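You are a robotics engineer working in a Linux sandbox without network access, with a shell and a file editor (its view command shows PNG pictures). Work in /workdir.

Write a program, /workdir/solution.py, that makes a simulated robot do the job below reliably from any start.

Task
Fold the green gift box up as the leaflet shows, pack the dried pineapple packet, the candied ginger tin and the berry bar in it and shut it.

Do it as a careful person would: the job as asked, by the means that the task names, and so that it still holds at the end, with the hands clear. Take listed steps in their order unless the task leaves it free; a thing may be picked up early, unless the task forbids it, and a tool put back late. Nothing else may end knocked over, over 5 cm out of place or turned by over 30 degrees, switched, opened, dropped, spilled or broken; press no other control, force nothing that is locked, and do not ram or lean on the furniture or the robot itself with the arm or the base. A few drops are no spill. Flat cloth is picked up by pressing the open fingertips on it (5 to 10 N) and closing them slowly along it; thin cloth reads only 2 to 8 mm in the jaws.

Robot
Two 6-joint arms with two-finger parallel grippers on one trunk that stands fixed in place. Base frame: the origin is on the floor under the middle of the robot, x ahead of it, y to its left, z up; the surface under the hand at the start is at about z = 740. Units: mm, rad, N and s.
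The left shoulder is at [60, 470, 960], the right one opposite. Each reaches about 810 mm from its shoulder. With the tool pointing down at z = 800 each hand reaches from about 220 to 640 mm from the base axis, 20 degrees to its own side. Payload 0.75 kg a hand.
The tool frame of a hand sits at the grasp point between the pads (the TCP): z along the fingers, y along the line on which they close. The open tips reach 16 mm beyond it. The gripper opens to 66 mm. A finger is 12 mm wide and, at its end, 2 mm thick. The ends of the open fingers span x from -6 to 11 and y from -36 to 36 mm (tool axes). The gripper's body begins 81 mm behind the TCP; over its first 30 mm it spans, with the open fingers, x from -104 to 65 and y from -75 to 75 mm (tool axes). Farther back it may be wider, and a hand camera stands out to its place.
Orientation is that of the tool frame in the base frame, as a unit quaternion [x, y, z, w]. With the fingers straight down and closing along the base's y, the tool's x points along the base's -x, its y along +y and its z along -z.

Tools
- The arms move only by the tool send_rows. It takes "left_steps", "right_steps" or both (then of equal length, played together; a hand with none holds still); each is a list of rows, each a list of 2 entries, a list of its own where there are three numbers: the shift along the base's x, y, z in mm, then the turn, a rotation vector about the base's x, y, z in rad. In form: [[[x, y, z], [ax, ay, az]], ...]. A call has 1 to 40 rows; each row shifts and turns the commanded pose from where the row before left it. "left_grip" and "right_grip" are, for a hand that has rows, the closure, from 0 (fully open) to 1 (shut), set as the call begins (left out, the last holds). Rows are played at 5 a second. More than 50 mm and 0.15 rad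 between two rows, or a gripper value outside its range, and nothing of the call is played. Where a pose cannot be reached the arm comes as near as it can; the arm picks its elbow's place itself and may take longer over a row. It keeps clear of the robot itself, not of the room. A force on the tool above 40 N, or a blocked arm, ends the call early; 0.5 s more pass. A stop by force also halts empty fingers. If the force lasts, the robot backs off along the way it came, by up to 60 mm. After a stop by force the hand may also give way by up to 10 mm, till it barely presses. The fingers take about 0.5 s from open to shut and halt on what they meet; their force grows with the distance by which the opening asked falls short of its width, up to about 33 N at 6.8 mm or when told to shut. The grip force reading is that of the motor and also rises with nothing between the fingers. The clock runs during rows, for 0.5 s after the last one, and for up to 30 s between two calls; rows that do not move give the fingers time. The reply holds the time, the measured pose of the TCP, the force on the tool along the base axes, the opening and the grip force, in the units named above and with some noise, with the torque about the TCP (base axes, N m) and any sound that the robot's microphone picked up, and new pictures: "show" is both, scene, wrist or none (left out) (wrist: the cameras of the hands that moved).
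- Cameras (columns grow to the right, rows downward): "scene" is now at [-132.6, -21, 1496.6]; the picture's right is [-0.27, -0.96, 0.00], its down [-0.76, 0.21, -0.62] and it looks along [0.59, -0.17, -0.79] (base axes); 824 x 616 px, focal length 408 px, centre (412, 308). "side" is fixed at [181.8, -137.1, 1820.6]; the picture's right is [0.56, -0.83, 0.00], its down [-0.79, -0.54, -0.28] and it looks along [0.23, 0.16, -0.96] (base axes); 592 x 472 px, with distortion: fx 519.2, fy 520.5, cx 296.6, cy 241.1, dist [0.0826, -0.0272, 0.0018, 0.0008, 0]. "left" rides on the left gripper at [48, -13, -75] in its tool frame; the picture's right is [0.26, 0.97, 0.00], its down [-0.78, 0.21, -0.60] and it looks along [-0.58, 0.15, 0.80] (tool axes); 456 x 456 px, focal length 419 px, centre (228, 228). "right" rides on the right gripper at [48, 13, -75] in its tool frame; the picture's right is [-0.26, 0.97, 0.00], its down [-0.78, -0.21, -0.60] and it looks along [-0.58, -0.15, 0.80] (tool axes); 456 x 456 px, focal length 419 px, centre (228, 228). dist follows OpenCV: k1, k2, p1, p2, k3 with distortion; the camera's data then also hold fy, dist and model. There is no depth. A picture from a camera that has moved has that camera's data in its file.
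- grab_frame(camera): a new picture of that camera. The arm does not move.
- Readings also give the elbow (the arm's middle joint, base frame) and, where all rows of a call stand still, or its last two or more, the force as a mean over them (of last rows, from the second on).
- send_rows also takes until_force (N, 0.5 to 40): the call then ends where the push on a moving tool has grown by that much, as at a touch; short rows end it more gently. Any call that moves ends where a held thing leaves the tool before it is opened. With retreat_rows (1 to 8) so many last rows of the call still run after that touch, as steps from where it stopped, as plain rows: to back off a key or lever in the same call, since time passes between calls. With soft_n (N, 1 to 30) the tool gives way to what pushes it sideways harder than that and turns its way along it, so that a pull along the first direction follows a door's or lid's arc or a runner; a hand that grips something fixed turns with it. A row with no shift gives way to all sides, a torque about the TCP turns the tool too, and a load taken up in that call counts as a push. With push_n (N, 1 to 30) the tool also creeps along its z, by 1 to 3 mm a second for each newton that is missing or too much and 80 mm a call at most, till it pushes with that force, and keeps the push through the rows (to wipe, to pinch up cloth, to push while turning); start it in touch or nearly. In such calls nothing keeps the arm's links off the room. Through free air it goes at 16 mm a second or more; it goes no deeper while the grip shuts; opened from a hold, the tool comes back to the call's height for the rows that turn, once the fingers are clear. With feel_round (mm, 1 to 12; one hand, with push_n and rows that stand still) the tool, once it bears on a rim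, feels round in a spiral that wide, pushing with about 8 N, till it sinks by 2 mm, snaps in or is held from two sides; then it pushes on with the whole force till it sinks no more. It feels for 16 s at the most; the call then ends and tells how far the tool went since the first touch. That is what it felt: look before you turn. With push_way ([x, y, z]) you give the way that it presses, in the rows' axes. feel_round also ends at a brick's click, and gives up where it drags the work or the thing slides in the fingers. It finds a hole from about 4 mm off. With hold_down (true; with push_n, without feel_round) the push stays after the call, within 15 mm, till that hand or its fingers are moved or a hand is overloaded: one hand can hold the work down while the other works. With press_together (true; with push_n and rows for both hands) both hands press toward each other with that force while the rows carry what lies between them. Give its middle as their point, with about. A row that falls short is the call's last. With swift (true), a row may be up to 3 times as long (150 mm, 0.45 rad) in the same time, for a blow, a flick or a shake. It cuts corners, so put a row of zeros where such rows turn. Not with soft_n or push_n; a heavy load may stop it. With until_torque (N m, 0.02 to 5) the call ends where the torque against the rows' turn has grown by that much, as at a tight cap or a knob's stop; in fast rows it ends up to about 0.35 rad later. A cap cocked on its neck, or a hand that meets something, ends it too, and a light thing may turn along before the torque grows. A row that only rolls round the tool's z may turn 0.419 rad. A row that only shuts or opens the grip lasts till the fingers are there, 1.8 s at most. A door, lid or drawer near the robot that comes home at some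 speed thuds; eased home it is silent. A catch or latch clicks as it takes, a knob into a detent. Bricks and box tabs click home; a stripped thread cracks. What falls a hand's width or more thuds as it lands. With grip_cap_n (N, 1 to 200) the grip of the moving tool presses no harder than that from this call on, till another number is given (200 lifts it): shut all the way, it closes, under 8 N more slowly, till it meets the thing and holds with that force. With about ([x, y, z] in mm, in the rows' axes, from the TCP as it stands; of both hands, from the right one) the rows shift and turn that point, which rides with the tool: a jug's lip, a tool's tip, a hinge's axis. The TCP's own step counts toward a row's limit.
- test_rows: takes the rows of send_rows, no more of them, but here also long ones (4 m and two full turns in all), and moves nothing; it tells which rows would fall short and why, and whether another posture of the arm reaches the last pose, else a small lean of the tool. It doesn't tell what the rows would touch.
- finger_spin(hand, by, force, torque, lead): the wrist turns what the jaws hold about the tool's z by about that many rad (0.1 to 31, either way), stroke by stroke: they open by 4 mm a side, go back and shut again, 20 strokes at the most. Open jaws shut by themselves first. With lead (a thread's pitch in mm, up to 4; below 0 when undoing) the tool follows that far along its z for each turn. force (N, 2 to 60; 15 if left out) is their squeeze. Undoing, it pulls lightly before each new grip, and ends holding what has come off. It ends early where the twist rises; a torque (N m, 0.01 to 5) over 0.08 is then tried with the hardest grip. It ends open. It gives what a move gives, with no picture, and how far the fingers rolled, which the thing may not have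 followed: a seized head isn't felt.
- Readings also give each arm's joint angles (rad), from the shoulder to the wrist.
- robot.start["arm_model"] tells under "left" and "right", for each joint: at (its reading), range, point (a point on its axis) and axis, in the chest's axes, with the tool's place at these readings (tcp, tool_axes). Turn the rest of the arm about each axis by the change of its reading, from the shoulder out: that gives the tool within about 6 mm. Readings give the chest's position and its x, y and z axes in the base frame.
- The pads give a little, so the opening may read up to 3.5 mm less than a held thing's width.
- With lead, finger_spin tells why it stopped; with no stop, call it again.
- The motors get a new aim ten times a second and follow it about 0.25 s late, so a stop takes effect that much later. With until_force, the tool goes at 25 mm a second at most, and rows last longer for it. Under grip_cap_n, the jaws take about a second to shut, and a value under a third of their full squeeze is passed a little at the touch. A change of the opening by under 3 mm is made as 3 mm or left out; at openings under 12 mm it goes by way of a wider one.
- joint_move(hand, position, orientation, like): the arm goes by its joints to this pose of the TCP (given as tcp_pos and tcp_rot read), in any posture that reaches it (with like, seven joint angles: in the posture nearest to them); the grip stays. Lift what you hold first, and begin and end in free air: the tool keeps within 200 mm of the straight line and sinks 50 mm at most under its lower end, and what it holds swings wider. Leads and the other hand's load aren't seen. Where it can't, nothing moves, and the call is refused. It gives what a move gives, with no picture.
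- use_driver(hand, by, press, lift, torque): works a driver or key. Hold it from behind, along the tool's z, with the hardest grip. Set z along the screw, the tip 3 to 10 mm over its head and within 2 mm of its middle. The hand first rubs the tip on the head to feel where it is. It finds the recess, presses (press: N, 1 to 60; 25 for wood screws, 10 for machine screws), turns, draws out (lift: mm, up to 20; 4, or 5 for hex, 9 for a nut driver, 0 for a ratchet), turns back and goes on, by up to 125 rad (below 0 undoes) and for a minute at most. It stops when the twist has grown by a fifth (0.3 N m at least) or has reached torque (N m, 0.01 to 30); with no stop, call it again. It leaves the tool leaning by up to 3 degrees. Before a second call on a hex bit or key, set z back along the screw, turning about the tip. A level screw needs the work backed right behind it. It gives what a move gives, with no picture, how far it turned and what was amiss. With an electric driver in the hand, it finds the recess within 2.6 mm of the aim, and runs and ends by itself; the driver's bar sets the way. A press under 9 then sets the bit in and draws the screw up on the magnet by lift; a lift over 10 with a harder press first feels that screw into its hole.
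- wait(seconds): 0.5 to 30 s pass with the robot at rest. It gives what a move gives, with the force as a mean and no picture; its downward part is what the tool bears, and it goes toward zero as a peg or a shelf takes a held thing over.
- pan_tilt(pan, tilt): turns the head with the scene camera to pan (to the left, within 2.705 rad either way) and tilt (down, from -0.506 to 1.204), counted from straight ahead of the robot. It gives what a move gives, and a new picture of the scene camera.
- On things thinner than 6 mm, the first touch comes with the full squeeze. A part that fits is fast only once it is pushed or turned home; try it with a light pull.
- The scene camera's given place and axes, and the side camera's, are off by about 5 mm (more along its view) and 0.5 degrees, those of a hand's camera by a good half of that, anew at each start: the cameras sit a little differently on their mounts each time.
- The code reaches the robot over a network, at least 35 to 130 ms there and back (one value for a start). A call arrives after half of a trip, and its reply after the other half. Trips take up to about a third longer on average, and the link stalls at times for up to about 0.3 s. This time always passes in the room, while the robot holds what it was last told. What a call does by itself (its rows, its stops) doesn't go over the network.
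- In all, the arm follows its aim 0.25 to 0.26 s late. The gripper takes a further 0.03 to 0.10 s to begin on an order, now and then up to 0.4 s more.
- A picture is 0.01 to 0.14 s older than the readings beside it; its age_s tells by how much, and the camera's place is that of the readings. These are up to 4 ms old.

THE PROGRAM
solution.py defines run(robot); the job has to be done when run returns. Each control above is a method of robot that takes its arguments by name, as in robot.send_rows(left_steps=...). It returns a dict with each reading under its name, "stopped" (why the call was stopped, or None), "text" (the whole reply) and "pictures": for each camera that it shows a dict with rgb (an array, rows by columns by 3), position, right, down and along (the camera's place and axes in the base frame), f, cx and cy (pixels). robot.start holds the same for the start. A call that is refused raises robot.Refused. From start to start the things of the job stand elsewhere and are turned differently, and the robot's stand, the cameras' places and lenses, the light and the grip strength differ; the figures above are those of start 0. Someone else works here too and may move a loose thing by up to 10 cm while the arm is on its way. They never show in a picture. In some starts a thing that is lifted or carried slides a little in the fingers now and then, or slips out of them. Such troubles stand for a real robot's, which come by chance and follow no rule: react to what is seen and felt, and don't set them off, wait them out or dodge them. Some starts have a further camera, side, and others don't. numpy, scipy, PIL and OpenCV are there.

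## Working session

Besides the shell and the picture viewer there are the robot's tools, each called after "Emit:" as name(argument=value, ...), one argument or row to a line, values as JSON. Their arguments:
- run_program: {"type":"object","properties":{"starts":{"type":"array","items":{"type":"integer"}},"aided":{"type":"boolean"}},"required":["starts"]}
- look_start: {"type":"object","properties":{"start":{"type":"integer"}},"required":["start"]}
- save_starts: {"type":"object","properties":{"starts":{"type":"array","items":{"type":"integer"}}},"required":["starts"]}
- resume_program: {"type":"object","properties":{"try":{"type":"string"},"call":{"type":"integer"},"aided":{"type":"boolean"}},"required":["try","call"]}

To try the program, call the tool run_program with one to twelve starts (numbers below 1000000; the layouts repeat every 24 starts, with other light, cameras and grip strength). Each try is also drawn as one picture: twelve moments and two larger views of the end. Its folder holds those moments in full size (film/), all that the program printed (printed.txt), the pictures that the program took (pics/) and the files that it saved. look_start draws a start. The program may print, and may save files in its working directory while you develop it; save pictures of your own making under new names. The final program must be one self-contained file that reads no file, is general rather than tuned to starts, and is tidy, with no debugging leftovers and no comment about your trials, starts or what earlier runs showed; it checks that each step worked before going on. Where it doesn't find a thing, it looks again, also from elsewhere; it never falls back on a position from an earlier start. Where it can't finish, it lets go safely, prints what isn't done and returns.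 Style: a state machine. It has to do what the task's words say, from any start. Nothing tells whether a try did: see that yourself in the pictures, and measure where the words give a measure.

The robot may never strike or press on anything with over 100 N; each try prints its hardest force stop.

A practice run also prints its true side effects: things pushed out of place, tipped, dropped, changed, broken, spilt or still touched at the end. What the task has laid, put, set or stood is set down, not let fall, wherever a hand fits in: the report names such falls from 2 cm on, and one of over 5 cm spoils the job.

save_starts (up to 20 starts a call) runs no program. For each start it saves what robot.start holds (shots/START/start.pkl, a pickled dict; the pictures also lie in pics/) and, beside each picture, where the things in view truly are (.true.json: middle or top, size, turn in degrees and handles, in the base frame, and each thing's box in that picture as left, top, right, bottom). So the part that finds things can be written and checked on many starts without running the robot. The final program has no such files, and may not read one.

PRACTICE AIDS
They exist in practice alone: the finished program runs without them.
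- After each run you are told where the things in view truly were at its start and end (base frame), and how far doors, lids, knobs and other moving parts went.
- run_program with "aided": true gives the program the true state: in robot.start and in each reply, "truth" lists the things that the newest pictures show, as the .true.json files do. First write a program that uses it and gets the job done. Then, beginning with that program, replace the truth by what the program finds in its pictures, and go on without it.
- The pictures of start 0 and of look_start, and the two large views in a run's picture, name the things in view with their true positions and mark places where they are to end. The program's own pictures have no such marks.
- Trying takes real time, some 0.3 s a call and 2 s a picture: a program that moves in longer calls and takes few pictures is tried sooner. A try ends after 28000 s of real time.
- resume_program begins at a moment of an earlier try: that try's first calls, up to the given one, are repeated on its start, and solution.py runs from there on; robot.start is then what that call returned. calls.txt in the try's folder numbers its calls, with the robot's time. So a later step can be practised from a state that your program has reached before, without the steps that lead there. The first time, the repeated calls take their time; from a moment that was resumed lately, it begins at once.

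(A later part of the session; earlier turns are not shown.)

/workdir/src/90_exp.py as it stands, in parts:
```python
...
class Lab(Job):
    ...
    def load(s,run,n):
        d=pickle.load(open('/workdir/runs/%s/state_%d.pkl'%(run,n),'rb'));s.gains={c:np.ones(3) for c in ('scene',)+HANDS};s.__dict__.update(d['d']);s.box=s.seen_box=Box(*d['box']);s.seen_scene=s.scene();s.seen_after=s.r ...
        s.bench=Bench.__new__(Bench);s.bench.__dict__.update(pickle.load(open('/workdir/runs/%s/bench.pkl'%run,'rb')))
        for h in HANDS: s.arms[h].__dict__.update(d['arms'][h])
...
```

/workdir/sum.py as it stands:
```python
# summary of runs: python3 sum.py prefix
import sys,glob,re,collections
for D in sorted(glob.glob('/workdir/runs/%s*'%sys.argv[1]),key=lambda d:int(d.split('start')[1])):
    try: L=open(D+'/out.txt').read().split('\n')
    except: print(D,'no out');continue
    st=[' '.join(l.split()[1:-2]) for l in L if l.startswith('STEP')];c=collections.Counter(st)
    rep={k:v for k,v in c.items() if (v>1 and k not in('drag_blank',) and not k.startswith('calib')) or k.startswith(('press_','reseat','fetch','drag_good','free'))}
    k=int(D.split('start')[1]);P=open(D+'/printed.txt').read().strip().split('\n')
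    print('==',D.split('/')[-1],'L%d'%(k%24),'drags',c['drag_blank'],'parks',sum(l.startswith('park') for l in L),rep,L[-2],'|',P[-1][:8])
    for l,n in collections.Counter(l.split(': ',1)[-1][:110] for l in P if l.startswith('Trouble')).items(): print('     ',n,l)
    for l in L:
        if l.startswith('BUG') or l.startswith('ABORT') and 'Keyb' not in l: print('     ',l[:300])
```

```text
truly, at the start (base frame, mm): green gift box middle [383.0, -134.0, 741.0], turned -56.0 degrees; dried pineapple packet middle [418.0, 172.0, 753.0], turned -156.0 degrees; green gift box inside top [386.0, -131.0, 742.0], turned -56.0 degrees; candied ginger tin middle [321.0, 162.0, 753.0], turned -87.0 degrees; berry bar middle [572.0, 108.0, 750.0], turned -29.0 degrees; green gift box front wall middle [320.0, -175.0, 741.0], turned to 0.0 degrees (shut 90.0, open 0.0); green gift box left front ear middle [263.0, -87.0, 741.0], turned to -0.0 degrees (shut 90.0, open 0.0); green gift box left outer wall middle [322.0, -41.0, 741.0], turned to -0.0 degrees (shut 90.0, open 0.0); green gift box left wall top middle [306.0, -18.0, 741.0], turned to -0.0 degrees (shut 90.0, open 0.0); green gift box back wall middle [446.0, -91.0, 741.0], turned to -0.0 degrees (shut 90.0, open 0.0); green gift box left back ear middle [387.0, -5.0, 741.0], turned to 0.0 degrees (shut 90.0, open 0.0); green gift box left inner wall middle [292.0, 4.0, 741.0], turned to -0.0 degrees (shut 90.0, open 0.0); green gift box right front ear middle [379.0, -262.0, 741.0], turned to -0.0 degrees (shut 90.0, open 0.0); filler cap middle [330.0, 290.0, 749.0], turned -90.0 degrees; green gift box right outer wall middle [444.0, -226.0, 741.0], turned to -0.0 degrees (shut 90.0, open 0.0); chard marker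 middle [415.0, 325.0, 775.0], turned -90.0 degrees
truly, at the end (base frame, mm): green gift box middle [358.0, 37.0, 741.0], turned -89.0 degrees; dried pineapple packet middle [356.0, 30.0, 755.0], turned 90.0 degrees; green gift box inside top [362.0, 37.0, 742.0], turned -89.0 degrees; candied ginger tin middle [360.0, -15.0, 755.0], turned -177.0 degrees; berry bar middle [356.0, 77.0, 752.0], turned 92.0 degrees; filler cap middle [330.0, 290.0, 749.0], turned -90.0 degrees; chard marker middle [415.0, 325.0, 775.0], turned -90.0 degrees; level float middle [325.0, 365.0, 781.0], turned -90.0 degrees; green gift box left wall top middle [357.0, 121.0, 791.0], turned to 92.8 degrees (shut 90.0, open 0.0); kale marker middle [465.0, 325.0, 775.0], turned -90.0 degrees; green gift box left front ear middle [327.0, 121.0, 765.0], turned to 89.4 degrees (shut 90.0, open 0.0); green gift box left outer wall middle [357.0, 123.0, 766.0], turned to 89.5 degrees (shut 90.0, open 0.0); green gift box left lid wing middle [356.0, 115.0, 771.0], turned to 88.8 degrees (shut 90.0, open 0.0); green gift box left inner wall middle [357.0, 118.0, 766.0], turned to 86.3 degrees (shut 90.0, open 0.0); green gift box left back ear middle [385.0, 121.0, 764.0], turned to 89.4 degrees (shut 90.0, open 0.0); basil marker middle [515.0, 325.0, 775.0], turned -90.0 degrees
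truly, parts that move: green gift box front wall turns from 90 (shut) to 0 (open) degrees: 0 at the start, 0 to 148.6 on the way, 89.3 at the end; green gift box left front ear turns from 90 (shut) to 0 (open) degrees: -0 at the start, -15.9 to 151.4 on the way, 89.4 at the end; green gift box left outer wall turns from 90 (shut) to 0 (open) degrees: -0 at the start, -0.4 to 90.5 on the way, 89.5 at the end; green gift box left wall top turns from 90 (shut) to 0 (open) degrees: -0 at the start, -0.7 to 103.3 on the way, 92.8 at the end; green gift box back wall turns from 90 (shut) to 0 (open) degrees: -0 at the start, -3.6 to 135.9 on the way, 91.1 at the end; green gift box left back ear turns from 90 (shut) to 0 (open) degrees: 0 at the start, -0.1 to 151.5 on the way, 89.4 at the end; green gift box left inner wall turns from 90 (shut) to 0 (open) degrees: -0 at the start, -0 to 94.6 on the way, 86.3 at the end; green gift box right front ear turns from 90 (shut) to 0 (open) degrees: -0 at the start, -15.9 to 151.8 on the way, 89.4 at the end
Done: the box is folded, packed and shut

start 5032: the program ran to its end; ended at 1771 s after 704 calls; force stops 0; side effects: none; picture: runs/102_start5032/film.png
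truly, at the start (base frame, mm): green gift box middle [403.0, -293.0, 741.0], turned -156.0 degrees; dried pineapple packet middle [581.0, -33.0, 753.0], turned 158.0 degrees; green gift box inside top [405.0, -297.0, 742.0], turned -156.0 degrees; candied ginger tin middle [366.0, -77.0, 753.0], turned 151.0 degrees; berry bar middle [503.0, 96.0, 750.0], turned 172.0 degrees; green gift box right back ear middle [337.0, -404.0, 741.0], turned to 0.0 degrees (shut 90.0, open 0.0); green gift box back wall middle [434.0, -363.0, 741.0], turned to -0.0 degrees (shut 90.0, open 0.0); green gift box right outer wall middle [302.0, -339.0, 741.0], turned to -0.0 degrees (shut 90.0, open 0.0); green gift box right wall top middle [277.0, -350.0, 741.0], turned to -0.0 degrees (shut 90.0, open 0.0); green gift box right lid wing middle [378.0, -472.0, 741.0], turned to 0.0 degrees (shut 90.0, open 0.0); green gift box lid middle [465.0, -431.0, 741.0], turned to -0.0 degrees (shut 90.0, open 0.0); filler cap middle [330.0, 190.0, 749.0], turned -90.0 degrees; green gift box right inner wall middle [253.0, -361.0, 741.0], turned to -0.0 degrees (shut 90.0, open 0.0); chard marker middle [415.0, 225.0, 775.0], turned -90.0 degrees; green gift box right front ear middle [277.0, -269.0, 741.0], turned to -0.0 degrees (shut 90.0, open 0.0); green gift box front wall middle [372.0, -224.0, 741.0], turned to 0.0 degrees (shut 90.0, open 0.0)
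truly, at the end (base frame, mm): green gift box middle [360.0, 25.0, 741.0], turned -89.0 degrees; dried pineapple packet middle [361.0, 21.0, 755.0], turned 91.0 degrees; green gift box inside top [364.0, 26.0, 742.0], turned -89.0 degrees; candied ginger tin middle [360.0, -24.0, 755.0], turned -27.0 degrees; berry bar middle [355.0, 66.0, 752.0], turned -88.0 degrees; level float middle [325.0, 265.0, 781.0], turned -90.0 degrees; chard marker middle [415.0, 225.0, 775.0], turned -90.0 degrees; filler cap middle [330.0, 190.0, 749.0], turned -90.0 degrees; green gift box left wall top middle [359.0, 109.0, 791.0], turned to 90.4 degrees (shut 90.0, open 0.0); kale marker middle [465.0, 225.0, 775.0], turned -90.0 degrees; green gift box left front ear middle [329.0, 109.0, 765.0], turned to 89.4 degrees (shut 90.0, open 0.0); green gift box left outer wall middle [359.0, 112.0, 766.0], turned to 89.5 degrees (shut 90.0, open 0.0); green gift box left lid wing middle [358.0, 103.0, 771.0], turned to 88.8 degrees (shut 90.0, open 0.0); green gift box left inner wall middle [359.0, 106.0, 767.0], turned to 88.8 degrees (shut 90.0, open 0.0); green gift box left back ear middle [387.0, 110.0, 764.0], turned to 89.4 degrees (shut 90.0, open 0.0); basil marker middle [515.0, 225.0, 775.0], turned -90.0 degrees
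truly, parts that move: green gift box right back ear turns from 90 (shut) to 0 (open) degrees: 0 at the start, -1.6 to 151.6 on the way, 89.5 at the end; green gift box back wall turns from 90 (shut) to 0 (open) degrees: -0 at the start, -3.3 to 138 on the way, 91.1 at the end; green gift box right outer wall turns from 90 (shut) to 0 (open) degrees: -0 at the start, -1.4 to 90.5 on the way, 89.5 at the end; green gift box right wall top turns from 90 (shut) to 0 (open) degrees: -0 at the start, -0.5 to 103.3 on the way, 95.1 at the end; green gift box right lid wing turns from 90 (shut) to 0 (open) degrees: 0 at the start, 0 to 149.6 on the way, 88.2 at the end; green gift box lid turns from 90 (shut) to 0 (open) degrees: -0 at the start, -84.3 to 91.3 on the way, 91.3 at the end; green gift box right inner wall turns from 90 (shut) to 0 (open) degrees: -0 at the start, -0 to 106.8 on the way, 84.5 at the end; green gift box right front ear turns from 90 (shut) to 0 (open) degrees: -0 at the start, -18.8 to 152.8 on the way, 89.4 at the end
Done: the box is folded, packed and shut

start 5033: the program ran to its end; ended at 1725 s after 708 calls; force stops 0; side effects: none; picture: runs/102_start5033/film.png
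truly, at the start (base frame, mm): green gift box middle [384.0, -245.0, 741.0], turned -60.0 degrees; dried pineapple packet middle [369.0, 37.0, 753.0], turned 116.0 degrees; green gift box inside top [388.0, -243.0, 742.0], turned -60.0 degrees; candied ginger tin middle [598.0, 69.0, 753.0], turned 172.0 degrees; berry bar middle [399.0, 133.0, 750.0], turned -82.0 degrees; green gift box back wall middle [450.0, -206.0, 741.0], turned to -0.0 degrees (shut 90.0, open 0.0); green gift box front wall middle [319.0, -283.0, 741.0], turned to 0.0 degrees (shut 90.0, open 0.0); filler cap middle [330.0, 190.0, 749.0], turned -90.0 degrees; chard marker middle [415.0, 225.0, 775.0], turned -90.0 degrees; green gift box right outer wall middle [440.0, -340.0, 741.0], turned to -0.0 degrees (shut 90.0, open 0.0); green gift box right back ear middle [502.0, -298.0, 741.0], turned to 0.0 degrees (shut 90.0, open 0.0); green gift box left outer wall middle [328.0, -149.0, 741.0], turned to -0.0 degrees (shut 90.0, open 0.0); green gift box right front ear middle [373.0, -373.0, 741.0], turned to -0.0 degrees (shut 90.0, open 0.0); green gift box right wall top middle [454.0, -364.0, 741.0], turned to -0.0 degrees (shut 90.0, open 0.0); green gift box left back ear middle [395.0, -116.0, 741.0], turned to 0.0 degrees (shut 90.0, open 0.0); kale marker middle [465.0, 225.0, 775.0], turned -90.0 degrees
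truly, at the end (base frame, mm): green gift box middle [372.0, 29.0, 741.0], turned -91.0 degrees; dried pineapple packet middle [374.0, 21.0, 755.0], turned 89.0 degrees; green gift box inside top [376.0, 29.0, 742.0], turned -91.0 degrees; candied ginger tin middle [374.0, -19.0, 755.0], turned 118.0 degrees; berry bar middle [369.0, 70.0, 752.0], turned 82.0 degrees; level float middle [325.0, 265.0, 781.0], turned -90.0 degrees; chard marker middle [415.0, 225.0, 775.0], turned -90.0 degrees; filler cap middle [330.0, 190.0, 749.0], turned -90.0 degrees; green gift box left wall top middle [373.0, 113.0, 791.0], turned to 91.1 degrees (shut 90.0, open 0.0); kale marker middle [465.0, 225.0, 775.0], turned -90.0 degrees; green gift box left front ear middle [343.0, 113.0, 765.0], turned to 89.4 degrees (shut 90.0, open 0.0); green gift box left outer wall middle [373.0, 115.0, 766.0], turned to 89.5 degrees (shut 90.0, open 0.0); green gift box left lid wing middle [372.0, 107.0, 771.0], turned to 88.8 degrees (shut 90.0, open 0.0); green gift box left inner wall middle [373.0, 110.0, 767.0], turned to 88.0 degrees (shut 90.0, open 0.0); green gift box left back ear middle [401.0, 112.0, 764.0], turned to 89.4 degrees (shut 90.0, open 0.0); basil marker middle [515.0, 225.0, 775.0], turned -90.0 degrees
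truly, parts that move: green gift box back wall turns from 90 (shut) to 0 (open) degrees: -0 at the start, -3.4 to 142 on the way, 90.9 at the end; green gift box front wall turns from 90 (shut) to 0 (open) degrees: 0 at the start, 0 to 150 on the way, 89.3 at the end; green gift box right outer wall turns from 90 (shut) to 0 (open) degrees: -0 at the start, -3.3 to 90.5 on the way, 89.5 at the end; green gift box right back ear turns from 90 (shut) to 0 (open) degrees: 0 at the start, -8.9 to 153.1 on the way, 89.5 at the end; green gift box left outer wall turns from 90 (shut) to 0 (open) degrees: -0 at the start, -0.2 to 90.5 on the way, 89.5 at the end; green gift box right front ear turns from 90 (shut) to 0 (open) degrees: -0 at the start, -20.3 to 151.2 on the way, 89.4 at the end; green gift box right wall top turns from 90 (shut) to 0 (open) degrees: -0 at the start, -0.6 to 103.5 on the way, 96.1 at the end; green gift box left back ear turns from 90 (shut) to 0 (open) degrees: 0 at the start, -8.9 to 151.6 on the way, 89.4 at the end
Trouble while trying to pack the goods: a move fell short: stopped in row 5 (left hand): the held thing left the tool; the commanded pose is now the measured one
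Done: the box is folded, packed and shut

start 3018: the program ran to its end; ended at 1719 s after 711 calls; force stops 0; side effects: none; picture: runs/102_start3018/film.png
truly, at the start (base frame, mm): green gift box middle [463.0, -219.0, 741.0], turned 156.0 degrees; dried pineapple packet middle [432.0, -47.0, 753.0], turned 87.0 degrees; green gift box inside top [461.0, -223.0, 742.0], turned 156.0 degrees; candied ginger tin middle [415.0, 159.0, 753.0], turned -84.0 degrees; berry bar middle [602.0, 178.0, 750.0], turned 98.0 degrees; filler cap middle [380.0, 240.0, 749.0], turned -90.0 degrees; green gift box right back ear middle [336.0, -245.0, 741.0], turned to 0.0 degrees (shut 90.0, open 0.0); green gift box right outer wall middle [361.0, -175.0, 741.0], turned to -0.0 degrees (shut 90.0, open 0.0); green gift box right wall top middle [336.0, -164.0, 741.0], turned to -0.0 degrees (shut 90.0, open 0.0); chard marker middle [465.0, 275.0, 775.0], turned -90.0 degrees; green gift box right inner wall middle [312.0, -153.0, 741.0], turned to -0.0 degrees (shut 90.0, open 0.0); green gift box back wall middle [432.0, -289.0, 741.0], turned to -0.0 degrees (shut 90.0, open 0.0); level float middle [375.0, 315.0, 781.0], turned -90.0 degrees; green gift box right front ear middle [396.0, -109.0, 741.0], turned to -0.0 degrees (shut 90.0, open 0.0); green gift box right lid wing middle [314.0, -321.0, 741.0], turned to 0.0 degrees (shut 90.0, open 0.0); kale marker middle [515.0, 275.0, 775.0], turned -90.0 degrees
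truly, at the end (base frame, mm): green gift box middle [374.0, 37.0, 741.0], turned -94.0 degrees; dried pineapple packet middle [374.0, 30.0, 755.0], turned 88.0 degrees; green gift box inside top [378.0, 37.0, 742.0], turned -94.0 degrees; candied ginger tin middle [373.0, -13.0, 755.0], turned 134.0 degrees; berry bar middle [374.0, 76.0, 752.0], turned 87.0 degrees; level float middle [375.0, 315.0, 781.0], turned -90.0 degrees; filler cap middle [380.0, 240.0, 749.0], turned -90.0 degrees; green gift box left wall top middle [380.0, 121.0, 791.0], turned to 95.8 degrees (shut 90.0, open 0.0); chard marker middle [465.0, 275.0, 775.0], turned -90.0 degrees; green gift box left front ear middle [351.0, 123.0, 765.0], turned to 89.4 degrees (shut 90.0, open 0.0); green gift box left outer wall middle [380.0, 123.0, 766.0], turned to 89.5 degrees (shut 90.0, open 0.0); green gift box left lid wing middle [379.0, 115.0, 771.0], turned to 88.8 degrees (shut 90.0, open 0.0); green gift box left inner wall middle [380.0, 118.0, 766.0], turned to 83.3 degrees (shut 90.0, open 0.0); green gift box left back ear middle [409.0, 119.0, 764.0], turned to 89.4 degrees (shut 90.0, open 0.0); kale marker middle [515.0, 275.0, 775.0], turned -90.0 degrees; green gift box right wall top middle [368.0, -46.0, 791.0], turned to 94.9 degrees (shut 90.0, open 0.0)
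truly, parts that move: green gift box right back ear turns from 90 (shut) to 0 (open) degrees: 0 at the start, -10.4 to 153.7 on the way, 89.4 at the end; green gift box right outer wall turns from 90 (shut) to 0 (open) degrees: -0 at the start, -2.3 to 90.5 on the way, 89.5 at the end; green gift box right wall top turns from 90 (shut) to 0 (open) degrees: -0 at the start, -0.6 to 102.2 on the way, 94.9 at the end; green gift box right inner wall turns from 90 (shut) to 0 (open) degrees: -0 at the start, -0.1 to 106.9 on the way, 84.3 at the end; green gift box back wall turns from 90 (shut) to 0 (open) degrees: -0 at the start, -3.3 to 142.7 on the way, 90.9 at the end; green gift box right front ear turns from 90 (shut) to 0 (open) degrees: -0 at the start, -20 to 150 on the way, 89.4 at the end; green gift box right lid wing turns from 90 (shut) to 0 (open) degrees: 0 at the start, 0 to 149.1 on the way, 88.8 at the end; green gift box lid turns from 90 (shut) to 0 (open) degrees: -0 at the start, -83 to 91.5 on the way, 91.5 at the end
Done: the box is folded, packed and shut

start 5035: the program ran to its end; ended at 1640 s after 669 calls; force stops 0; side effects: none; picture: runs/102_start5035/film.png
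truly, at the start (base frame, mm): green gift box middle [348.0, -102.0, 741.0], turned -65.0 degrees; dried pineapple packet middle [547.0, 116.0, 753.0], turned 40.0 degrees; green gift box inside top [352.0, -100.0, 742.0], turned -65.0 degrees; candied ginger tin middle [386.0, 311.0, 753.0], turned -148.0 degrees; berry bar middle [488.0, 211.0, 750.0], turned 47.0 degrees; green gift box left front ear middle [236.0, -38.0, 741.0], turned to -0.0 degrees (shut 90.0, open 0.0); green gift box left outer wall middle [301.0, -1.0, 741.0], turned to -0.0 degrees (shut 90.0, open 0.0); green gift box front wall middle [280.0, -134.0, 741.0], turned to 0.0 degrees (shut 90.0, open 0.0); green gift box left wall top middle [290.0, 24.0, 741.0], turned to -0.0 degrees (shut 90.0, open 0.0); green gift box left inner wall middle [279.0, 48.0, 741.0], turned to -0.0 degrees (shut 90.0, open 0.0); lamp post middle [531.0, 398.0, 835.0], turned -90.0 degrees; green gift box left back ear middle [371.0, 25.0, 741.0], turned to 0.0 degrees (shut 90.0, open 0.0); green gift box left lid wing middle [446.0, 49.0, 741.0], turned to 0.0 degrees (shut 90.0, open 0.0); green gift box back wall middle [417.0, -70.0, 741.0], turned to -0.0 degrees (shut 90.0, open 0.0); chard marker middle [365.0, 425.0, 775.0], turned -90.0 degrees; kale marker middle [415.0, 425.0, 775.0], turned -90.0 degrees
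truly, at the end (base frame, mm): green gift box middle [359.0, 28.0, 741.0], turned -91.0 degrees; dried pineapple packet middle [362.0, 23.0, 755.0], turned 91.0 degrees; green gift box inside top [363.0, 27.0, 742.0], turned -91.0 degrees; candied ginger tin middle [358.0, -18.0, 755.0], turned 121.0 degrees; berry bar middle [362.0, 68.0, 752.0], turned -92.0 degrees; green gift box left wall top middle [360.0, 111.0, 791.0], turned to 92.5 degrees (shut 90.0, open 0.0); chard marker middle [365.0, 425.0, 775.0], turned -90.0 degrees; vent cap middle [420.0, -375.0, 750.0], turned -90.0 degrees; filler cap middle [280.0, 390.0, 749.0], turned -90.0 degrees; green gift box left front ear middle [331.0, 112.0, 765.0], turned to 89.4 degrees (shut 90.0, open 0.0); green gift box left outer wall middle [360.0, 114.0, 766.0], turned to 89.5 degrees (shut 90.0, open 0.0); green gift box left lid wing middle [359.0, 105.0, 771.0], turned to 88.8 degrees (shut 90.0, open 0.0); green gift box left inner wall middle [360.0, 108.0, 766.0], turned to 86.7 degrees (shut 90.0, open 0.0); kale marker middle [415.0, 425.0, 775.0], turned -90.0 degrees; green gift box left back ear middle [389.0, 111.0, 764.0], turned to 89.4 degrees (shut 90.0, open 0.0); lamp post middle [531.0, 398.0, 835.0], turned -90.0 degrees
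truly, parts that move: green gift box left front ear turns from 90 (shut) to 0 (open) degrees: -0 at the start, -20.9 to 151.4 on the way, 89.4 at the end; green gift box left outer wall turns from 90 (shut) to 0 (open) degrees: -0 at the start, -2.1 to 90.5 on the way, 89.5 at the end; green gift box front wall turns from 90 (shut) to 0 (open) degrees: 0 at the start, 0 to 150.2 on the way, 89.2 at the end; green gift box left wall top turns from 90 (shut) to 0 (open) degrees: -0 at the start, -0.9 to 103.6 on the way, 92.5 at the end; green gift box left inner wall turns from 90 (shut) to 0 (open) degrees: -0 at the start, -0 to 107.6 on the way, 86.7 at the end; green gift box left back ear turns from 90 (shut) to 0 (open) degrees: 0 at the start, -17.2 to 151 on the way, 89.4 at the end; green gift box left lid wing turns from 90 (shut) to 0 (open) degrees: 0 at the start, -2.1 to 146.6 on the way, 88.8 at the end; green gift box back wall turns from 90 (shut) to 0 (open) degrees: -0 at the start, -3.2 to 145.3 on the way, 91.3 at the end
Done: the box is folded, packed and shut

start 5036: the program ran to its end; ended at 1681 s after 683 calls; force stops 0; side effects: none; picture: runs/102_start5036/film.png
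truly, at the start (base frame, mm): green gift box middle [336.0, -126.0, 741.0], turned -93.0 degrees; dried pineapple packet middle [341.0, 231.0, 753.0], turned -126.0 degrees; green gift box inside top [340.0, -126.0, 742.0], turned -93.0 degrees; candied ginger tin middle [494.0, 229.0, 753.0], turned 179.0 degrees; berry bar middle [639.0, 116.0, 750.0], turned 141.0 degrees; green gift box back wall middle [412.0, -130.0, 741.0], turned to -0.0 degrees (shut 90.0, open 0.0); green gift box right back ear middle [405.0, -235.0, 741.0], turned to 0.0 degrees (shut 90.0, open 0.0); green gift box right outer wall middle [330.0, -237.0, 741.0], turned to -0.0 degrees (shut 90.0, open 0.0); green gift box lid middle [487.0, -134.0, 741.0], turned to -0.0 degrees (shut 90.0, open 0.0); green gift box right wall top middle [329.0, -264.0, 741.0], turned to 0.0 degrees (shut 90.0, open 0.0); green gift box right lid wing middle [483.0, -230.0, 741.0], turned to 0.0 degrees (shut 90.0, open 0.0); green gift box front wall middle [261.0, -122.0, 741.0], turned to -0.0 degrees (shut 90.0, open 0.0); green gift box left back ear middle [416.0, -25.0, 741.0], turned to 0.0 degrees (shut 90.0, open 0.0); green gift box right inner wall middle [327.0, -291.0, 741.0], turned to 0.0 degrees (shut 90.0, open 0.0); green gift box right front ear middle [256.0, -227.0, 741.0], turned to -0.0 degrees (shut 90.0, open 0.0); green gift box left outer wall middle [342.0, -15.0, 741.0], turned to -0.0 degrees (shut 90.0, open 0.0)
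truly, at the end (base frame, mm): green gift box middle [362.0, 30.0, 741.0], turned -90.0 degrees; dried pineapple packet middle [361.0, 25.0, 755.0], turned -89.0 degrees; green gift box inside top [366.0, 30.0, 742.0], turned -90.0 degrees; candied ginger tin middle [362.0, -16.0, 755.0], turned 89.0 degrees; berry bar middle [364.0, 74.0, 752.0], turned 90.0 degrees; filler cap middle [330.0, 340.0, 749.0], turned -90.0 degrees; green gift box left wall top middle [362.0, 114.0, 791.0], turned to 89.9 degrees (shut 90.0, open 0.0); chard marker middle [415.0, 375.0, 775.0], turned -90.0 degrees; green gift box left front ear middle [333.0, 114.0, 765.0], turned to 89.4 degrees (shut 90.0, open 0.0); green gift box left outer wall middle [362.0, 116.0, 766.0], turned to 89.5 degrees (shut 90.0, open 0.0); level float middle [325.0, 415.0, 781.0], turned -90.0 degrees; green gift box left lid wing middle [361.0, 108.0, 771.0], turned to 88.8 degrees (shut 90.0, open 0.0); green gift box left inner wall middle [362.0, 111.0, 767.0], turned to 89.2 degrees (shut 90.0, open 0.0); green gift box left back ear middle [391.0, 113.0, 764.0], turned to 89.4 degrees (shut 90.0, open 0.0); kale marker middle [465.0, 375.0, 775.0], turned -90.0 degrees; green gift box lid middle [362.0, 30.0, 789.0], turned to 91.5 degrees (shut 90.0, open 0.0)
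truly, parts that move: green gift box back wall turns from 90 (shut) to 0 (open) degrees: -0 at the start, -3.1 to 146.7 on the way, 90.9 at the end; green gift box right back ear turns from 90 (shut) to 0 (open) degrees: 0 at the start, -21.7 to 152.1 on the way, 89.4 at the end; green gift box right outer wall turns from 90 (shut) to 0 (open) degrees: -0 at the start, -2.4 to 90.5 on the way, 89.5 at the end; green gift box lid turns from 90 (shut) to 0 (open) degrees: -0 at the start, -84.8 to 91.5 on the way, 91.5 at the end; green gift box right wall top turns from 90 (shut) to 0 (open) degrees: 0 at the start, -0.4 to 100.5 on the way, 94.9 at the end; green gift box right lid wing turns from 90 (shut) to 0 (open) degrees: 0 at the start, 0 to 149.3 on the way, 88.8 at the end; green gift box front wall turns from 90 (shut) to 0 (open) degrees: -0 at the start, -0 to 148.8 on the way, 89.3 at the end; green gift box left back ear turns from 90 (shut) to 0 (open) degrees: 0 at the start, -21.7 to 151.7 on the way, 89.4 at the end
Done: the box is folded, packed and shut

start 5037: the program ran to its end; ended at 1685 s after 681 calls; force stops 0; side effects: none; picture: runs/102_start5037/film.png
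truly, at the start (base frame, mm): green gift box middle [399.0, 27.0, 741.0], turned -124.0 degrees; dried pineapple packet middle [285.0, 315.0, 753.0], turned 16.0 degrees; green gift box inside top [403.0, 25.0, 742.0], turned -124.0 degrees; candied ginger tin middle [396.0, 267.0, 753.0], turned -160.0 degrees; berry bar middle [530.0, 200.0, 751.0], turned 179.0 degrees; chard marker middle [365.0, 425.0, 775.0], turned -90.0 degrees; lamp post middle [531.0, 398.0, 835.0], turned -90.0 degrees; kale marker middle [415.0, 425.0, 775.0], turned -90.0 degrees; filler cap middle [280.0, 390.0, 749.0], turned -90.0 degrees; green gift box right front ear middle [279.0, -19.0, 741.0], turned to -0.0 degrees (shut 90.0, open 0.0); lamp post middle [531.0, 452.0, 835.0], turned -90.0 degrees; green gift box right outer wall middle [338.0, -65.0, 741.0], turned to -0.0 degrees (shut 90.0, open 0.0); basil marker middle [465.0, 425.0, 775.0], turned -90.0 degrees; green gift box right wall top middle [323.0, -88.0, 741.0], turned to -0.0 degrees (shut 90.0, open 0.0); level float middle [275.0, 465.0, 781.0], turned -90.0 degrees; green gift box right inner wall middle [308.0, -110.0, 741.0], turned to -0.0 degrees (shut 90.0, open 0.0)
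truly, at the end (base frame, mm): green gift box middle [362.0, 31.0, 741.0], turned -91.0 degrees; dried pineapple packet middle [365.0, 25.0, 755.0], turned 90.0 degrees; green gift box inside top [366.0, 31.0, 742.0], turned -91.0 degrees; candied ginger tin middle [363.0, -16.0, 755.0], turned 111.0 degrees; berry bar middle [363.0, 72.0, 752.0], turned 91.0 degrees; green gift box left wall top middle [363.0, 115.0, 791.0], turned to 93.1 degrees (shut 90.0, open 0.0); chard marker middle [365.0, 425.0, 775.0], turned -90.0 degrees; green gift box left front ear middle [333.0, 115.0, 765.0], turned to 89.4 degrees (shut 90.0, open 0.0); filler cap middle [280.0, 390.0, 749.0], turned -90.0 degrees; green gift box left outer wall middle [363.0, 117.0, 766.0], turned to 89.5 degrees (shut 90.0, open 0.0); vent cap middle [420.0, -375.0, 750.0], turned -90.0 degrees; green gift box left lid wing middle [362.0, 109.0, 771.0], turned to 88.8 degrees (shut 90.0, open 0.0); green gift box left inner wall middle [363.0, 112.0, 766.0], turned to 86.0 degrees (shut 90.0, open 0.0); green gift box left back ear middle [391.0, 114.0, 764.0], turned to 89.5 degrees (shut 90.0, open 0.0); kale marker middle [415.0, 425.0, 775.0], turned -90.0 degrees; lamp post middle [531.0, 398.0, 835.0], turned -90.0 degrees
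truly, parts that move: green gift box right front ear turns from 90 (shut) to 0 (open) degrees: -0 at the start, -21.8 to 151.8 on the way, 89.4 at the end; green gift box right outer wall turns from 90 (shut) to 0 (open) degrees: -0 at the start, -2.2 to 90.5 on the way, 89.5 at the end; green gift box right wall top turns from 90 (shut) to 0 (open) degrees: -0 at the start, -0.4 to 102.9 on the way, 96.2 at the end; green gift box right inner wall turns from 90 (shut) to 0 (open) degrees: -0 at the start, -0.1 to 95.5 on the way, 83 at the end; green gift box front wall turns from 90 (shut) to 0 (open) degrees: -0 at the start, -0 to 150.5 on the way, 89.1 at the end; green gift box left front ear turns from 90 (shut) to 0 (open) degrees: -0 at the start, -21.8 to 151.7 on the way, 89.4 at the end; green gift box left outer wall turns from 90 (shut) to 0 (open) degrees: -0 at the start, -2.5 to 90.3 on the way, 89.5 at the end; green gift box left wall top turns from 90 (shut) to 0 (open) degrees: -0 at the start, -0.6 to 102.5 on the way, 93.1 at the end
Done: the box is folded, packed and shut

start 5038: the program ran to its end; ended at 1906 s after 759 calls; force stops 0; side effects: none; picture: runs/102_start5038/film.png
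truly, at the start (base frame, mm): green gift box middle [460.0, -218.0, 741.0], turned -178.0 degrees; dried pineapple packet middle [384.0, -49.0, 753.0], turned -11.0 degrees; green gift box inside top [461.0, -222.0, 742.0], turned -178.0 degrees; candied ginger tin middle [518.0, 110.0, 753.0], turned -97.0 degrees; berry bar middle [612.0, 120.0, 750.0], turned -179.0 degrees; filler cap middle [380.0, 190.0, 749.0], turned -90.0 degrees; green gift box right outer wall middle [350.0, -222.0, 741.0], turned to -0.0 degrees (shut 90.0, open 0.0); green gift box right wall top middle [322.0, -223.0, 741.0], turned to -0.0 degrees (shut 90.0, open 0.0); green gift box right front ear middle [353.0, -148.0, 741.0], turned to -0.0 degrees (shut 90.0, open 0.0); green gift box right inner wall middle [296.0, -224.0, 741.0], turned to -0.0 degrees (shut 90.0, open 0.0); chard marker middle [465.0, 225.0, 775.0], turned -90.0 degrees; green gift box right back ear middle [358.0, -296.0, 741.0], turned to 0.0 degrees (shut 90.0, open 0.0); green gift box front wall middle [458.0, -143.0, 741.0], turned to 0.0 degrees (shut 90.0, open 0.0); level float middle [375.0, 265.0, 781.0], turned -90.0 degrees; green gift box back wall middle [463.0, -294.0, 741.0], turned to -0.0 degrees (shut 90.0, open 0.0); kale marker middle [515.0, 225.0, 775.0], turned -90.0 degrees
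truly, at the end (base frame, mm): green gift box middle [362.0, 36.0, 741.0], turned -89.0 degrees; dried pineapple packet middle [363.0, 32.0, 755.0], turned 92.0 degrees; green gift box inside top [366.0, 36.0, 742.0], turned -89.0 degrees; candied ginger tin middle [364.0, -10.0, 755.0], turned 173.0 degrees; berry bar middle [363.0, 76.0, 752.0], turned 92.0 degrees; level float middle [375.0, 265.0, 781.0], turned -91.0 degrees; green gift box left wall top middle [361.0, 120.0, 791.0], turned to 88.9 degrees (shut 90.0, open 0.0); filler cap middle [381.0, 195.0, 749.0], turned -86.0 degrees; green gift box left front ear middle [332.0, 119.0, 765.0], turned to 89.4 degrees (shut 90.0, open 0.0); chard marker middle [465.0, 225.0, 775.0], turned -90.0 degrees; green gift box left outer wall middle [361.0, 122.0, 766.0], turned to 89.5 degrees (shut 90.0, open 0.0); green gift box left lid wing middle [361.0, 114.0, 771.0], turned to 88.8 degrees (shut 90.0, open 0.0); green gift box left inner wall middle [361.0, 117.0, 767.0], turned to 90.3 degrees (shut 90.0, open 0.0); green gift box left back ear middle [390.0, 120.0, 764.0], turned to 89.4 degrees (shut 90.0, open 0.0); kale marker middle [515.0, 225.0, 775.0], turned -90.0 degrees; green gift box lid middle [363.0, 36.0, 789.0], turned to 91.5 degrees (shut 90.0, open 0.0)
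truly, parts that move: green gift box right outer wall turns from 90 (shut) to 0 (open) degrees: -0 at the start, -1.6 to 90.5 on the way, 89.5 at the end; green gift box right wall top turns from 90 (shut) to 0 (open) degrees: -0 at the start, -0.6 to 101.9 on the way, 96.1 at the end; green gift box right front ear turns from 90 (shut) to 0 (open) degrees: -0 at the start, -25.3 to 151.6 on the way, 89.4 at the end; green gift box right inner wall turns from 90 (shut) to 0 (open) degrees: -0 at the start, -0 to 96.5 on the way, 83 at the end; green gift box right back ear turns from 90 (shut) to 0 (open) degrees: 0 at the start, -18.2 to 151.6 on the way, 89.5 at the end; green gift box front wall turns from 90 (shut) to 0 (open) degrees: 0 at the start, 0 to 151.8 on the way, 89.3 at the end; green gift box back wall turns from 90 (shut) to 0 (open) degrees: -0 at the start, -3.2 to 145.6 on the way, 90.9 at the end; green gift box right lid wing turns from 90 (shut) to 0 (open) degrees: 0 at the start, 0 to 148.5 on the way, 88.8 at the end
Trouble while trying to pack the goods: the pineapple packet is not where it was
Done: the box is folded, packed and shut

start 3071: the program ran to its end; ended at 1785 s after 720 calls; force stops 0; side effects: none; picture: runs/102_start3071/film.png
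truly, at the start (base frame, mm): green gift box middle [491.0, -249.0, 741.0], turned -110.0 degrees; dried pineapple packet middle [401.0, 39.0, 753.0], turned -80.0 degrees; green gift box inside top [495.0, -250.0, 742.0], turned -110.0 degrees; candied ginger tin middle [615.0, 87.0, 753.0], turned -91.0 degrees; berry bar middle [494.0, 113.0, 750.0], turned -130.0 degrees; green gift box front wall middle [420.0, -223.0, 741.0], turned to 0.0 degrees (shut 90.0, open 0.0); green gift box right front ear middle [385.0, -323.0, 741.0], turned to -0.0 degrees (shut 90.0, open 0.0); green gift box right outer wall middle [453.0, -353.0, 741.0], turned to -0.0 degrees (shut 90.0, open 0.0); green gift box back wall middle [562.0, -274.0, 741.0], turned to -0.0 degrees (shut 90.0, open 0.0); green gift box left front ear middle [456.0, -124.0, 741.0], turned to -0.0 degrees (shut 90.0, open 0.0); green gift box right wall top middle [444.0, -379.0, 741.0], turned to -0.0 degrees (shut 90.0, open 0.0); green gift box left outer wall middle [528.0, -144.0, 741.0], turned to -0.0 degrees (shut 90.0, open 0.0); green gift box right back ear middle [525.0, -373.0, 741.0], turned to 0.0 degrees (shut 90.0, open 0.0); green gift box right inner wall middle [435.0, -404.0, 741.0], turned to -0.0 degrees (shut 90.0, open 0.0); green gift box left wall top middle [537.0, -118.0, 741.0], turned to -0.0 degrees (shut 90.0, open 0.0); green gift box left back ear middle [596.0, -175.0, 741.0], turned to 0.0 degrees (shut 90.0, open 0.0)
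truly, at the end (base frame, mm): green gift box middle [365.0, 40.0, 741.0], turned -89.0 degrees; dried pineapple packet middle [362.0, 35.0, 755.0], turned -89.0 degrees; green gift box inside top [369.0, 40.0, 742.0], turned -89.0 degrees; candied ginger tin middle [364.0, -16.0, 755.0], turned -153.0 degrees; berry bar middle [361.0, 81.0, 752.0], turned -89.0 degrees; level float middle [375.0, 265.0, 781.0], turned -90.0 degrees; green gift box left wall top middle [364.0, 123.0, 791.0], turned to 94.9 degrees (shut 90.0, open 0.0); filler cap middle [380.0, 190.0, 749.0], turned -90.0 degrees; green gift box left front ear middle [335.0, 123.0, 765.0], turned to 89.4 degrees (shut 90.0, open 0.0); green gift box left outer wall middle [364.0, 126.0, 766.0], turned to 89.5 degrees (shut 90.0, open 0.0); green gift box left lid wing middle [363.0, 117.0, 771.0], turned to 88.8 degrees (shut 90.0, open 0.0); chard marker middle [465.0, 225.0, 775.0], turned -90.0 degrees; green gift box left inner wall middle [364.0, 120.0, 766.0], turned to 84.2 degrees (shut 90.0, open 0.0); green gift box left back ear middle [392.0, 123.0, 764.0], turned to 89.5 degrees (shut 90.0, open 0.0); kale marker middle [515.0, 225.0, 775.0], turned -90.0 degrees; green gift box lid middle [365.0, 40.0, 789.0], turned to 91.2 degrees (shut 90.0, open 0.0)
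truly, parts that move: green gift box front wall turns from 90 (shut) to 0 (open) degrees: 0 at the start, 0 to 151.1 on the way, 89.3 at the end; green gift box right front ear turns from 90 (shut) to 0 (open) degrees: -0 at the start, -23.5 to 151.8 on the way, 89.4 at the end; green gift box right outer wall turns from 90 (shut) to 0 (open) degrees: -0 at the start, -3.1 to 90.3 on the way, 89.5 at the end; green gift box back wall turns from 90 (shut) to 0 (open) degrees: -0 at the start, -3.4 to 133.3 on the way, 91.2 at the end; green gift box left front ear turns from 90 (shut) to 0 (open) degrees: -0 at the start, -23.5 to 151.5 on the way, 89.4 at the end; green gift box right wall top turns from 90 (shut) to 0 (open) degrees: -0 at the start, -0.6 to 101.9 on the way, 97 at the end; green gift box left outer wall turns from 90 (shut) to 0 (open) degrees: -0 at the start, -0.8 to 90.5 on the way, 89.5 at the end; green gift box right back ear turns from 90 (shut) to 0 (open) degrees: 0 at the start, -0.1 to 151.9 on the way, 89.5 at the end
Done: the box is folded, packed and shut
```

```bash
cd /workdir; python3 sum.py 102 | cut -c1-260; echo; grep -h "NEAR\|ERR" runs/102_*/out.txt | sed 's/LOOK.*ERR/ERR/' | cut -c1-70 | awk '{$2=""; print}' | sort | uniq -c | sort -rn | head -12; echo; for r in 5038; do grep -v "agreement\|^LOOK\|pinch\|take" runs/102_start$r/out.txt | head -50 | cut -c1-170; done
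```

```text
== 102_start3018 L18 drags 4 parks 2 {'scoop_wing': 2} END calls 709 real 1446 cpu 163 MB 281 | Done: th
== 102_start3036 L12 drags 2 parks 0 {'scoop_wing': 2} END calls 650 real 1423 cpu 151 MB 233 | Done: th
== 102_start3037 L13 drags 2 parks 1 {'scoop_wing': 2, 'pack berry bar': 2, 'fetch berry bar': 1} END calls 710 real 1462 cpu 168 MB 236 | Done: th
== 102_start3071 L23 drags 4 parks 1 {'scoop_wing': 2} END calls 718 real 1519 cpu 161 MB 273 | Done: th
== 102_start5030 L14 drags 6 parks 1 {} END calls 698 real 1466 cpu 163 MB 272 | Done: th
== 102_start5031 L15 drags 2 parks 2 {'scoop_wing': 2, 'pack berry bar': 2, 'fetch berry bar': 1} END calls 734 real 1530 cpu 175 MB 275 | Done: th
== 102_start5032 L16 drags 3 parks 2 {'fetch pineapple packet': 1, 'scoop_wing': 2} END calls 704 real 1445 cpu 166 MB 294 | Done: th
== 102_start5033 L17 drags 2 parks 2 {'scoop_wing': 2, 'pack pineapple packet': 2, 'free_hands': 1} END calls 708 real 1442 cpu 161 MB 237 | Done: th
      1 a move fell short: stopped in row 5 (left hand): the held thing left the tool; the commanded pose is now the m
== 102_start5035 L19 drags 2 parks 0 {'scoop_wing': 2} END calls 669 real 1388 cpu 149 MB 234 | Done: th
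== 102_start5036 L20 drags 1 parks 0 {'scoop_wing': 2, 'pack berry bar': 2, 'fetch berry bar': 1} END calls 683 real 1479 cpu 164 MB 233 | Done: th
== 102_start5037 L21 drags 3 parks 1 {'scoop_wing': 2} END calls 681 real 1452 cpu 156 MB 267 | Done: th
== 102_start5038 L22 drags 5 parks 1 {'scoop_wing': 2, 'pack pineapple packet': 3, 'free_hands': 2, 'pack berry bar': 2, 'fetch berry bar': 1} END calls 759 real 1535 cpu 179 MB 267 | Done: th
      1 the pineapple packet is not where it was

      6 NEAR  right {'things': 2}
      6 NEAR  left {'things': 0}
      2 NEAR  right {'things': 3}
      2 NEAR  right {'things': 1}
      2 NEAR  right {'things': 0}
      2 ERR  -0.6 -0.2 Tk=6
      1 NEAR  right {'things': 5}
      1 NEAR  right {'things': 4}
      1 NEAR  left {'things': 2}
      1 ERR  1.5 -1.1 rW=-5 pin:[ 8. -3. 755. 90. 0.] gin:[ 53. 1.
      1 ERR  1.5 -0.1 lW=9 pin:[ 6. 2. 755. 90. 0.] gin:[ 56. 3. 7
      1 ERR  1.4 -1.2 Tk=7 rW=-4 pin:[ 8. -3. 755. 90. 0.] gin:[ 53.

blank [ 460.35 -210.81] -178.1 gauge [0.35 7.19] -0.1
STEP calibrate_arm left call 5
blank [ 460.31 -210.86] -178.0 gauge [0.31 7.14] -0.0
calib left 7 0.25 1.0 0.2 [ 0.11 -0.   -0.09 -0.25  0.57 -1.16  0.4   1.08  0.25  0.04  0.25  1.32  0.46 -0.06 -0.4   0.35  0.12]
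STEP calibrate_arm right call 17
blank [ 460.34 -210.87] -178.1 gauge [0.34 7.13] -0.1
calib right 8 0.28 0.97 0.43 [-0.06 -0.25 -0.1   0.09 -0.87 -1.43 -0.49  0.87 -0.11 -0.16  0.66 -0.28 -0.18 -1.25  0.27  0.38 -0.03]
  good pineapple packet [385.  -41.7] 168 true [384.34 -41.87 753.   -11.     0.  ]
  good ginger tin [518.3 116.7] 0 true [518.34 117.13 753.   -97.     0.  ]
  good berry bar [612.  127.4] 182 true [ 612.34  127.13  750.   -179.      0.  ]
holder [572. 228.   0.] true [[565.0, 225.0, 775.0]]
blank [ 460.33 -210.81] -178.1 gauge [0.33 7.19] -0.1
  good pineapple packet [385.  -41.7] 168 true [384.33 -41.81 753.   -11.     0.  ]
park pineapple packet [385.   -41.7    2.94] [356.   312.     4.71]
  before pick pineapple packet left 0.83 [-1.2   0.8   0.03] [ 0.  0. 16.] [ 0.21  0.   -0.98]
  in hand pineapple packet 0.71 [-2.74  0.79 -0.59] 35.4
  good pineapple packet [352.7 310.8] 272 true [351.33 310.19 753.    91.     0.  ]
blank [ 460.31 -210.88] -178.1 gauge [0.31 7.12] -0.1
STEP drag_blank call 54
drag right [-5.17  3.55  0.01] [2.8 0.9 5.7]
blank [ 406.38 -146.59] -174.5 gauge [0.38 6.41] -0.5
STEP drag_blank call 61
drag left [4.39 4.4  0.04] [ 4.6 -0.8  7.7]
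drag right [-0.26 -4.62 -0.48] [-7.6 -5.8 15.8]
blank [400.58 -82.24] -118.4 gauge [2.58 5.76] -0.4
STEP drag_blank call 73
drag right [-2.07 -2.31 -0.24] [2.  5.3 6.5]
blank [399.08 -94.92] -118.4 gauge [2.08 6.08] -0.4
STEP drag_blank call 80
drag left [-0.08  2.89 -0.37] [ 5.8 -2.9  5.8]
drag right [-2.12 -1.74 -0.28] [-7.7 -6.9 17.1]
blank [400.15 -71.35] -94.0 gauge [2.15 5.65] 0.0
STEP drag_blank call 92
drag left [ 0.94  2.31 -0.37] [ 6.5 -0.3  6.9]
drag right [-3.61 -1.22 -0.08] [-9.2 -2.2 18.2]
blank [398.75 -73.9 ] -91.1 gauge [2.75 6.1 ] -0.1
STEP calibrate_arm left call 104
blank [398.97 -73.98] -91.1 gauge [2.97 6.02] -0.1
calib left 7 0.28 0.98 0.19 [-0.04 -0.21 -0.   -0.25  0.58 -1.2   1.    0.98  0.61  0.59  0.53  1.33  0.48 -0.07 -0.41  0.27  0.06]
STEP calibrate_arm right call 116
blank [398.73 -73.84] -91.1 gauge [2.73 6.16] -0.1
calib right 8 0.35 0.96 0.36 [-0.19 -0.15 -0.14  0.08 -0.88 -1.62 -0.45  0.8  -0.82  0.27  0.51 -0.39 -0.02 -1.35  0.39  0.08  0.39]
STEP scoop_wing call 133
STEP scoop_wing call 153
STEP crease_front call 172
STEP raise_back call 195
STEP raise_front call 217
STEP shift_by_front call 232
STEP fold_ear right back call 249
STEP fold_ear right front call 271
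```

```bash
cd /workdir; for r in runs/102_*; do awk -v r=${r##*start} '/^STEP/{s=$2" "$3} /NEAR/{print r, s, $0}' $r/out.txt; done | cut -c1-100; grep -v "agreement\|^LOOK\|pinch\|take" runs/102_start5038/out.txt | sed -n '56,90p' | cut -c1-150
cat > moved.py <<'E'
import sys,glob,pickle,re
for D in sorted(glob.glob('/workdir/runs/%s*'%sys.argv[1])):
    last={}
    for f in sorted(glob.glob(D+'/state_*.pkl'),key=lambda f:int(f.split('_')[-1][:-4])):
        src=open(f,'rb');T=pickle.load(src)['true']
        for n,t in T.items():
            if 'centre' in t and not any(k in n for k in('gift box','pineapple','ginger','berry','lamp post')):
                v=(tuple(t['centre']),t.get('yaw'),t.get('tilt'))
                if n in last and last[n]!=v: print(D.split('/')[-1],f.split('_')[-1],n,last[n],v)
                last[n]=v
E
python3 moved.py 102; python3 moved.py 094
```

```text
3018 fold_side left    NEAR 418 left {'things': 2}
3037 raise_wing call    NEAR 149 right {'things': 2}
3037 raise_wing call    NEAR 150 right {'things': 2}
3071 fold_side left    NEAR 419 left {'things': 0}
3071 fold_side left    NEAR 420 left {'things': 0}
5030 raise_wing call    NEAR 166 right {'things': 2}
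5030 raise_wing call    NEAR 167 right {'things': 2}
5030 raise_wing call    NEAR 169 right {'things': 4}
5032 crease_front call    NEAR 195 right {'things': 3}
5032 crease_front call    NEAR 198 right {'things': 3}
5032 raise_back call    NEAR 218 right {'things': 0}
5032 fold_side left    NEAR 431 left {'things': 0}
5032 fold_side left    NEAR 432 left {'things': 0}
5035 crease_front call    NEAR 138 right {'things': 2}
5035 crease_front call    NEAR 141 right {'things': 2}
5035 raise_back call    NEAR 161 right {'things': 1}
5037 raise_wing call    NEAR 156 right {'things': 0}
5037 raise_wing call    NEAR 157 right {'things': 1}
5037 raise_wing call    NEAR 159 right {'things': 5}
5038 fold_side left    NEAR 418 left {'things': 0}
5038 fold_side left    NEAR 419 left {'things': 0}
   TEXT 379 heard: click
STEP crease_side left call 393
STEP fold_side left call 409
   NEAR 418 left {'things': 0}
   NEAR 419 left {'things': 0}
   TEXT 430 stopped in row 2 (left hand): the held thing left the tool; the commanded pose is now the measured one
   TEXT 436 heard: click
STEP shift_by_wall fill call 447
STEP pack pineapple packet call 463
  good pineapple packet [356.9 309.1] 270 true [353.73 309.16 753.    91.     0.  ]
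  before pick pineapple packet left 0.56 [8.8  2.8  0.05] [ 0.  0. 16.] [-0.41  0.   -0.91]
FAILED the pineapple packet is not where it was ['pack', 'put_in', 'pick']
STEP free_hands call 466
  good pineapple packet [356.1 309.1] 270 true [353.73 309.16 753.    91.     0.  ]
STEP pack pineapple packet call 476
  good pineapple packet [356.9 309.1] 270 true [353.73 309.16 753.    91.     0.  ]
  before pick pineapple packet left 0.56 [9.2 3.6 0.1] [ 0.  0. 16.] [-0.41  0.   -0.91]
FAILED the pineapple packet is not where it was ['pack', 'put_in', 'pick']
STEP free_hands call 479
  good pineapple packet [356.9 309.1] 270 true [353.73 309.16 753.    91.     0.  ]
STEP pack pineapple packet call 489
  good pineapple packet [356.1 309.1] 270 true [353.73 309.16 753.    91.     0.  ]
  before pick pineapple packet left 0.56 [4.4  2.   0.03] [ 0.  0. 16.] [-0.41  0.   -0.91]
  in hand pineapple packet 0.73 [ 1.33  2.25 -0.6 ] 35.4
  packed pineapple packet 0.82 [3.53 1.13] 0
STEP pack ginger tin call 517
  good ginger tin [521.6 114.2] 0 true [520.73 116.16 753.   -97.     0.  ]
  before pick ginger tin left 0.78 [0.  0.8 0. ] [ 0.  0. 15.] [ 0.  0. -1.]
  in hand ginger tin 0.65 [ 0.43  1.64 -0.01] 43.5
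  packed pineapple packet 0.81 [3.53 1.13] 2
  packed ginger tin 0.75 [47.26  1.76] 150
STEP pack berry bar call 542
  good berry bar [615.3 124.5] 2 true [ 614.73  126.16  750.   -179.      0.  ]
STEP fetch berry bar call 543
fetch berry bar [615.3  124.5    0.03] [364.   136.     1.05]
102_start3036 92.pkl drying tray ((322.0, -590.0, 756.0), -90.0, 0) ((517.0, -590.0, 756.0), -90.0, 0)
102_start3036 484.pkl leaflet ((738.0, 119.0, 873.0), -92.0, 0) ((740.0, 119.0, 873.0), -91.0, 0)
102_start3037 160.pkl leaflet ((753.0, 130.0, 873.0), -83.0, 0) ((759.0, -360.0, 873.0), -90.0, 0)
102_start3037 523.pkl leaflet ((759.0, -360.0, 873.0), -90.0, 0) ((753.0, 130.0, 873.0), -83.0, 0)
102_start5030 144.pkl drying tray ((322.0, -640.0, 756.0), -90.0, 0) ((517.0, -640.0, 756.0), -90.0, 0)
102_start5035 113.pkl leaflet ((750.0, 188.0, 873.0), -85.0, 0) ((759.0, -310.0, 873.0), -90.0, 0)
102_start5035 452.pkl leaflet ((759.0, -310.0, 873.0), -90.0, 0) ((750.0, 188.0, 873.0), -85.0, 0)
102_start5036 79.pkl drying tray ((372.0, -590.0, 756.0), -90.0, 0) ((567.0, -590.0, 756.0), -90.0, 0)
102_start5037 134.pkl leaflet ((726.0, 150.0, 873.0), -80.0, 0) ((759.0, -310.0, 873.0), -90.0, 0)
102_start5038 249.pkl filler cap ((380.0, 190.0, 749.0), -90.0, 0) ((380.0, 191.0, 749.0), -91.0, 0)
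102_start5038 294.pkl filler cap ((380.0, 191.0, 749.0), -91.0, 0) ((380.0, 192.0, 749.0), -91.0, 0)
102_start5038 393.pkl filler cap ((380.0, 192.0, 749.0), -91.0, 0) ((381.0, 195.0, 749.0), -86.0, 0)
102_start5038 447.pkl level float ((375.0, 265.0, 781.0), -90.0, 0) ((375.0, 265.0, 781.0), -91.0, 0)
094_start104 125.pkl vent cap ((420.0, -475.0, 750.0), -90.0, 0) ((420.0, -475.0, 750.0), -89.0, 0)
094_start108 95.pkl drying tray ((322.0, -590.0, 756.0), -90.0, 0) ((517.0, -590.0, 756.0), -90.0, 0)
094_start108 504.pkl leaflet ((738.0, 119.0, 873.0), -92.0, 0) ((740.0, 119.0, 873.0), -91.0, 0)
094_start115 145.pkl leaflet ((750.0, 188.0, 873.0), -85.0, 0) ((759.0, -310.0, 873.0), -90.0, 0)
094_start115 471.pkl leaflet ((759.0, -310.0, 873.0), -90.0, 0) ((750.0, 188.0, 873.0), -85.0, 0)
094_start117 132.pkl leaflet ((726.0, 150.0, 873.0), -80.0, 0) ((759.0, -310.0, 873.0), -90.0, 0)
094_start117 469.pkl leaflet ((759.0, -310.0, 873.0), -90.0, 0) ((726.0, 150.0, 873.0), -80.0, 0)
094_start119 127.pkl drying tray ((617.0, -740.0, 756.0), -90.0, 0) ((422.0, -740.0, 756.0), -90.0, 0)
094_start119 435.pkl filler cap ((380.0, 190.0, 749.0), -90.0, 0) ((381.0, 196.0, 749.0), -85.0, 0)
094_start119 452.pkl filler cap ((381.0, 196.0, 749.0), -85.0, 0) ((381.0, 197.0, 749.0), -85.0, 0)
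```

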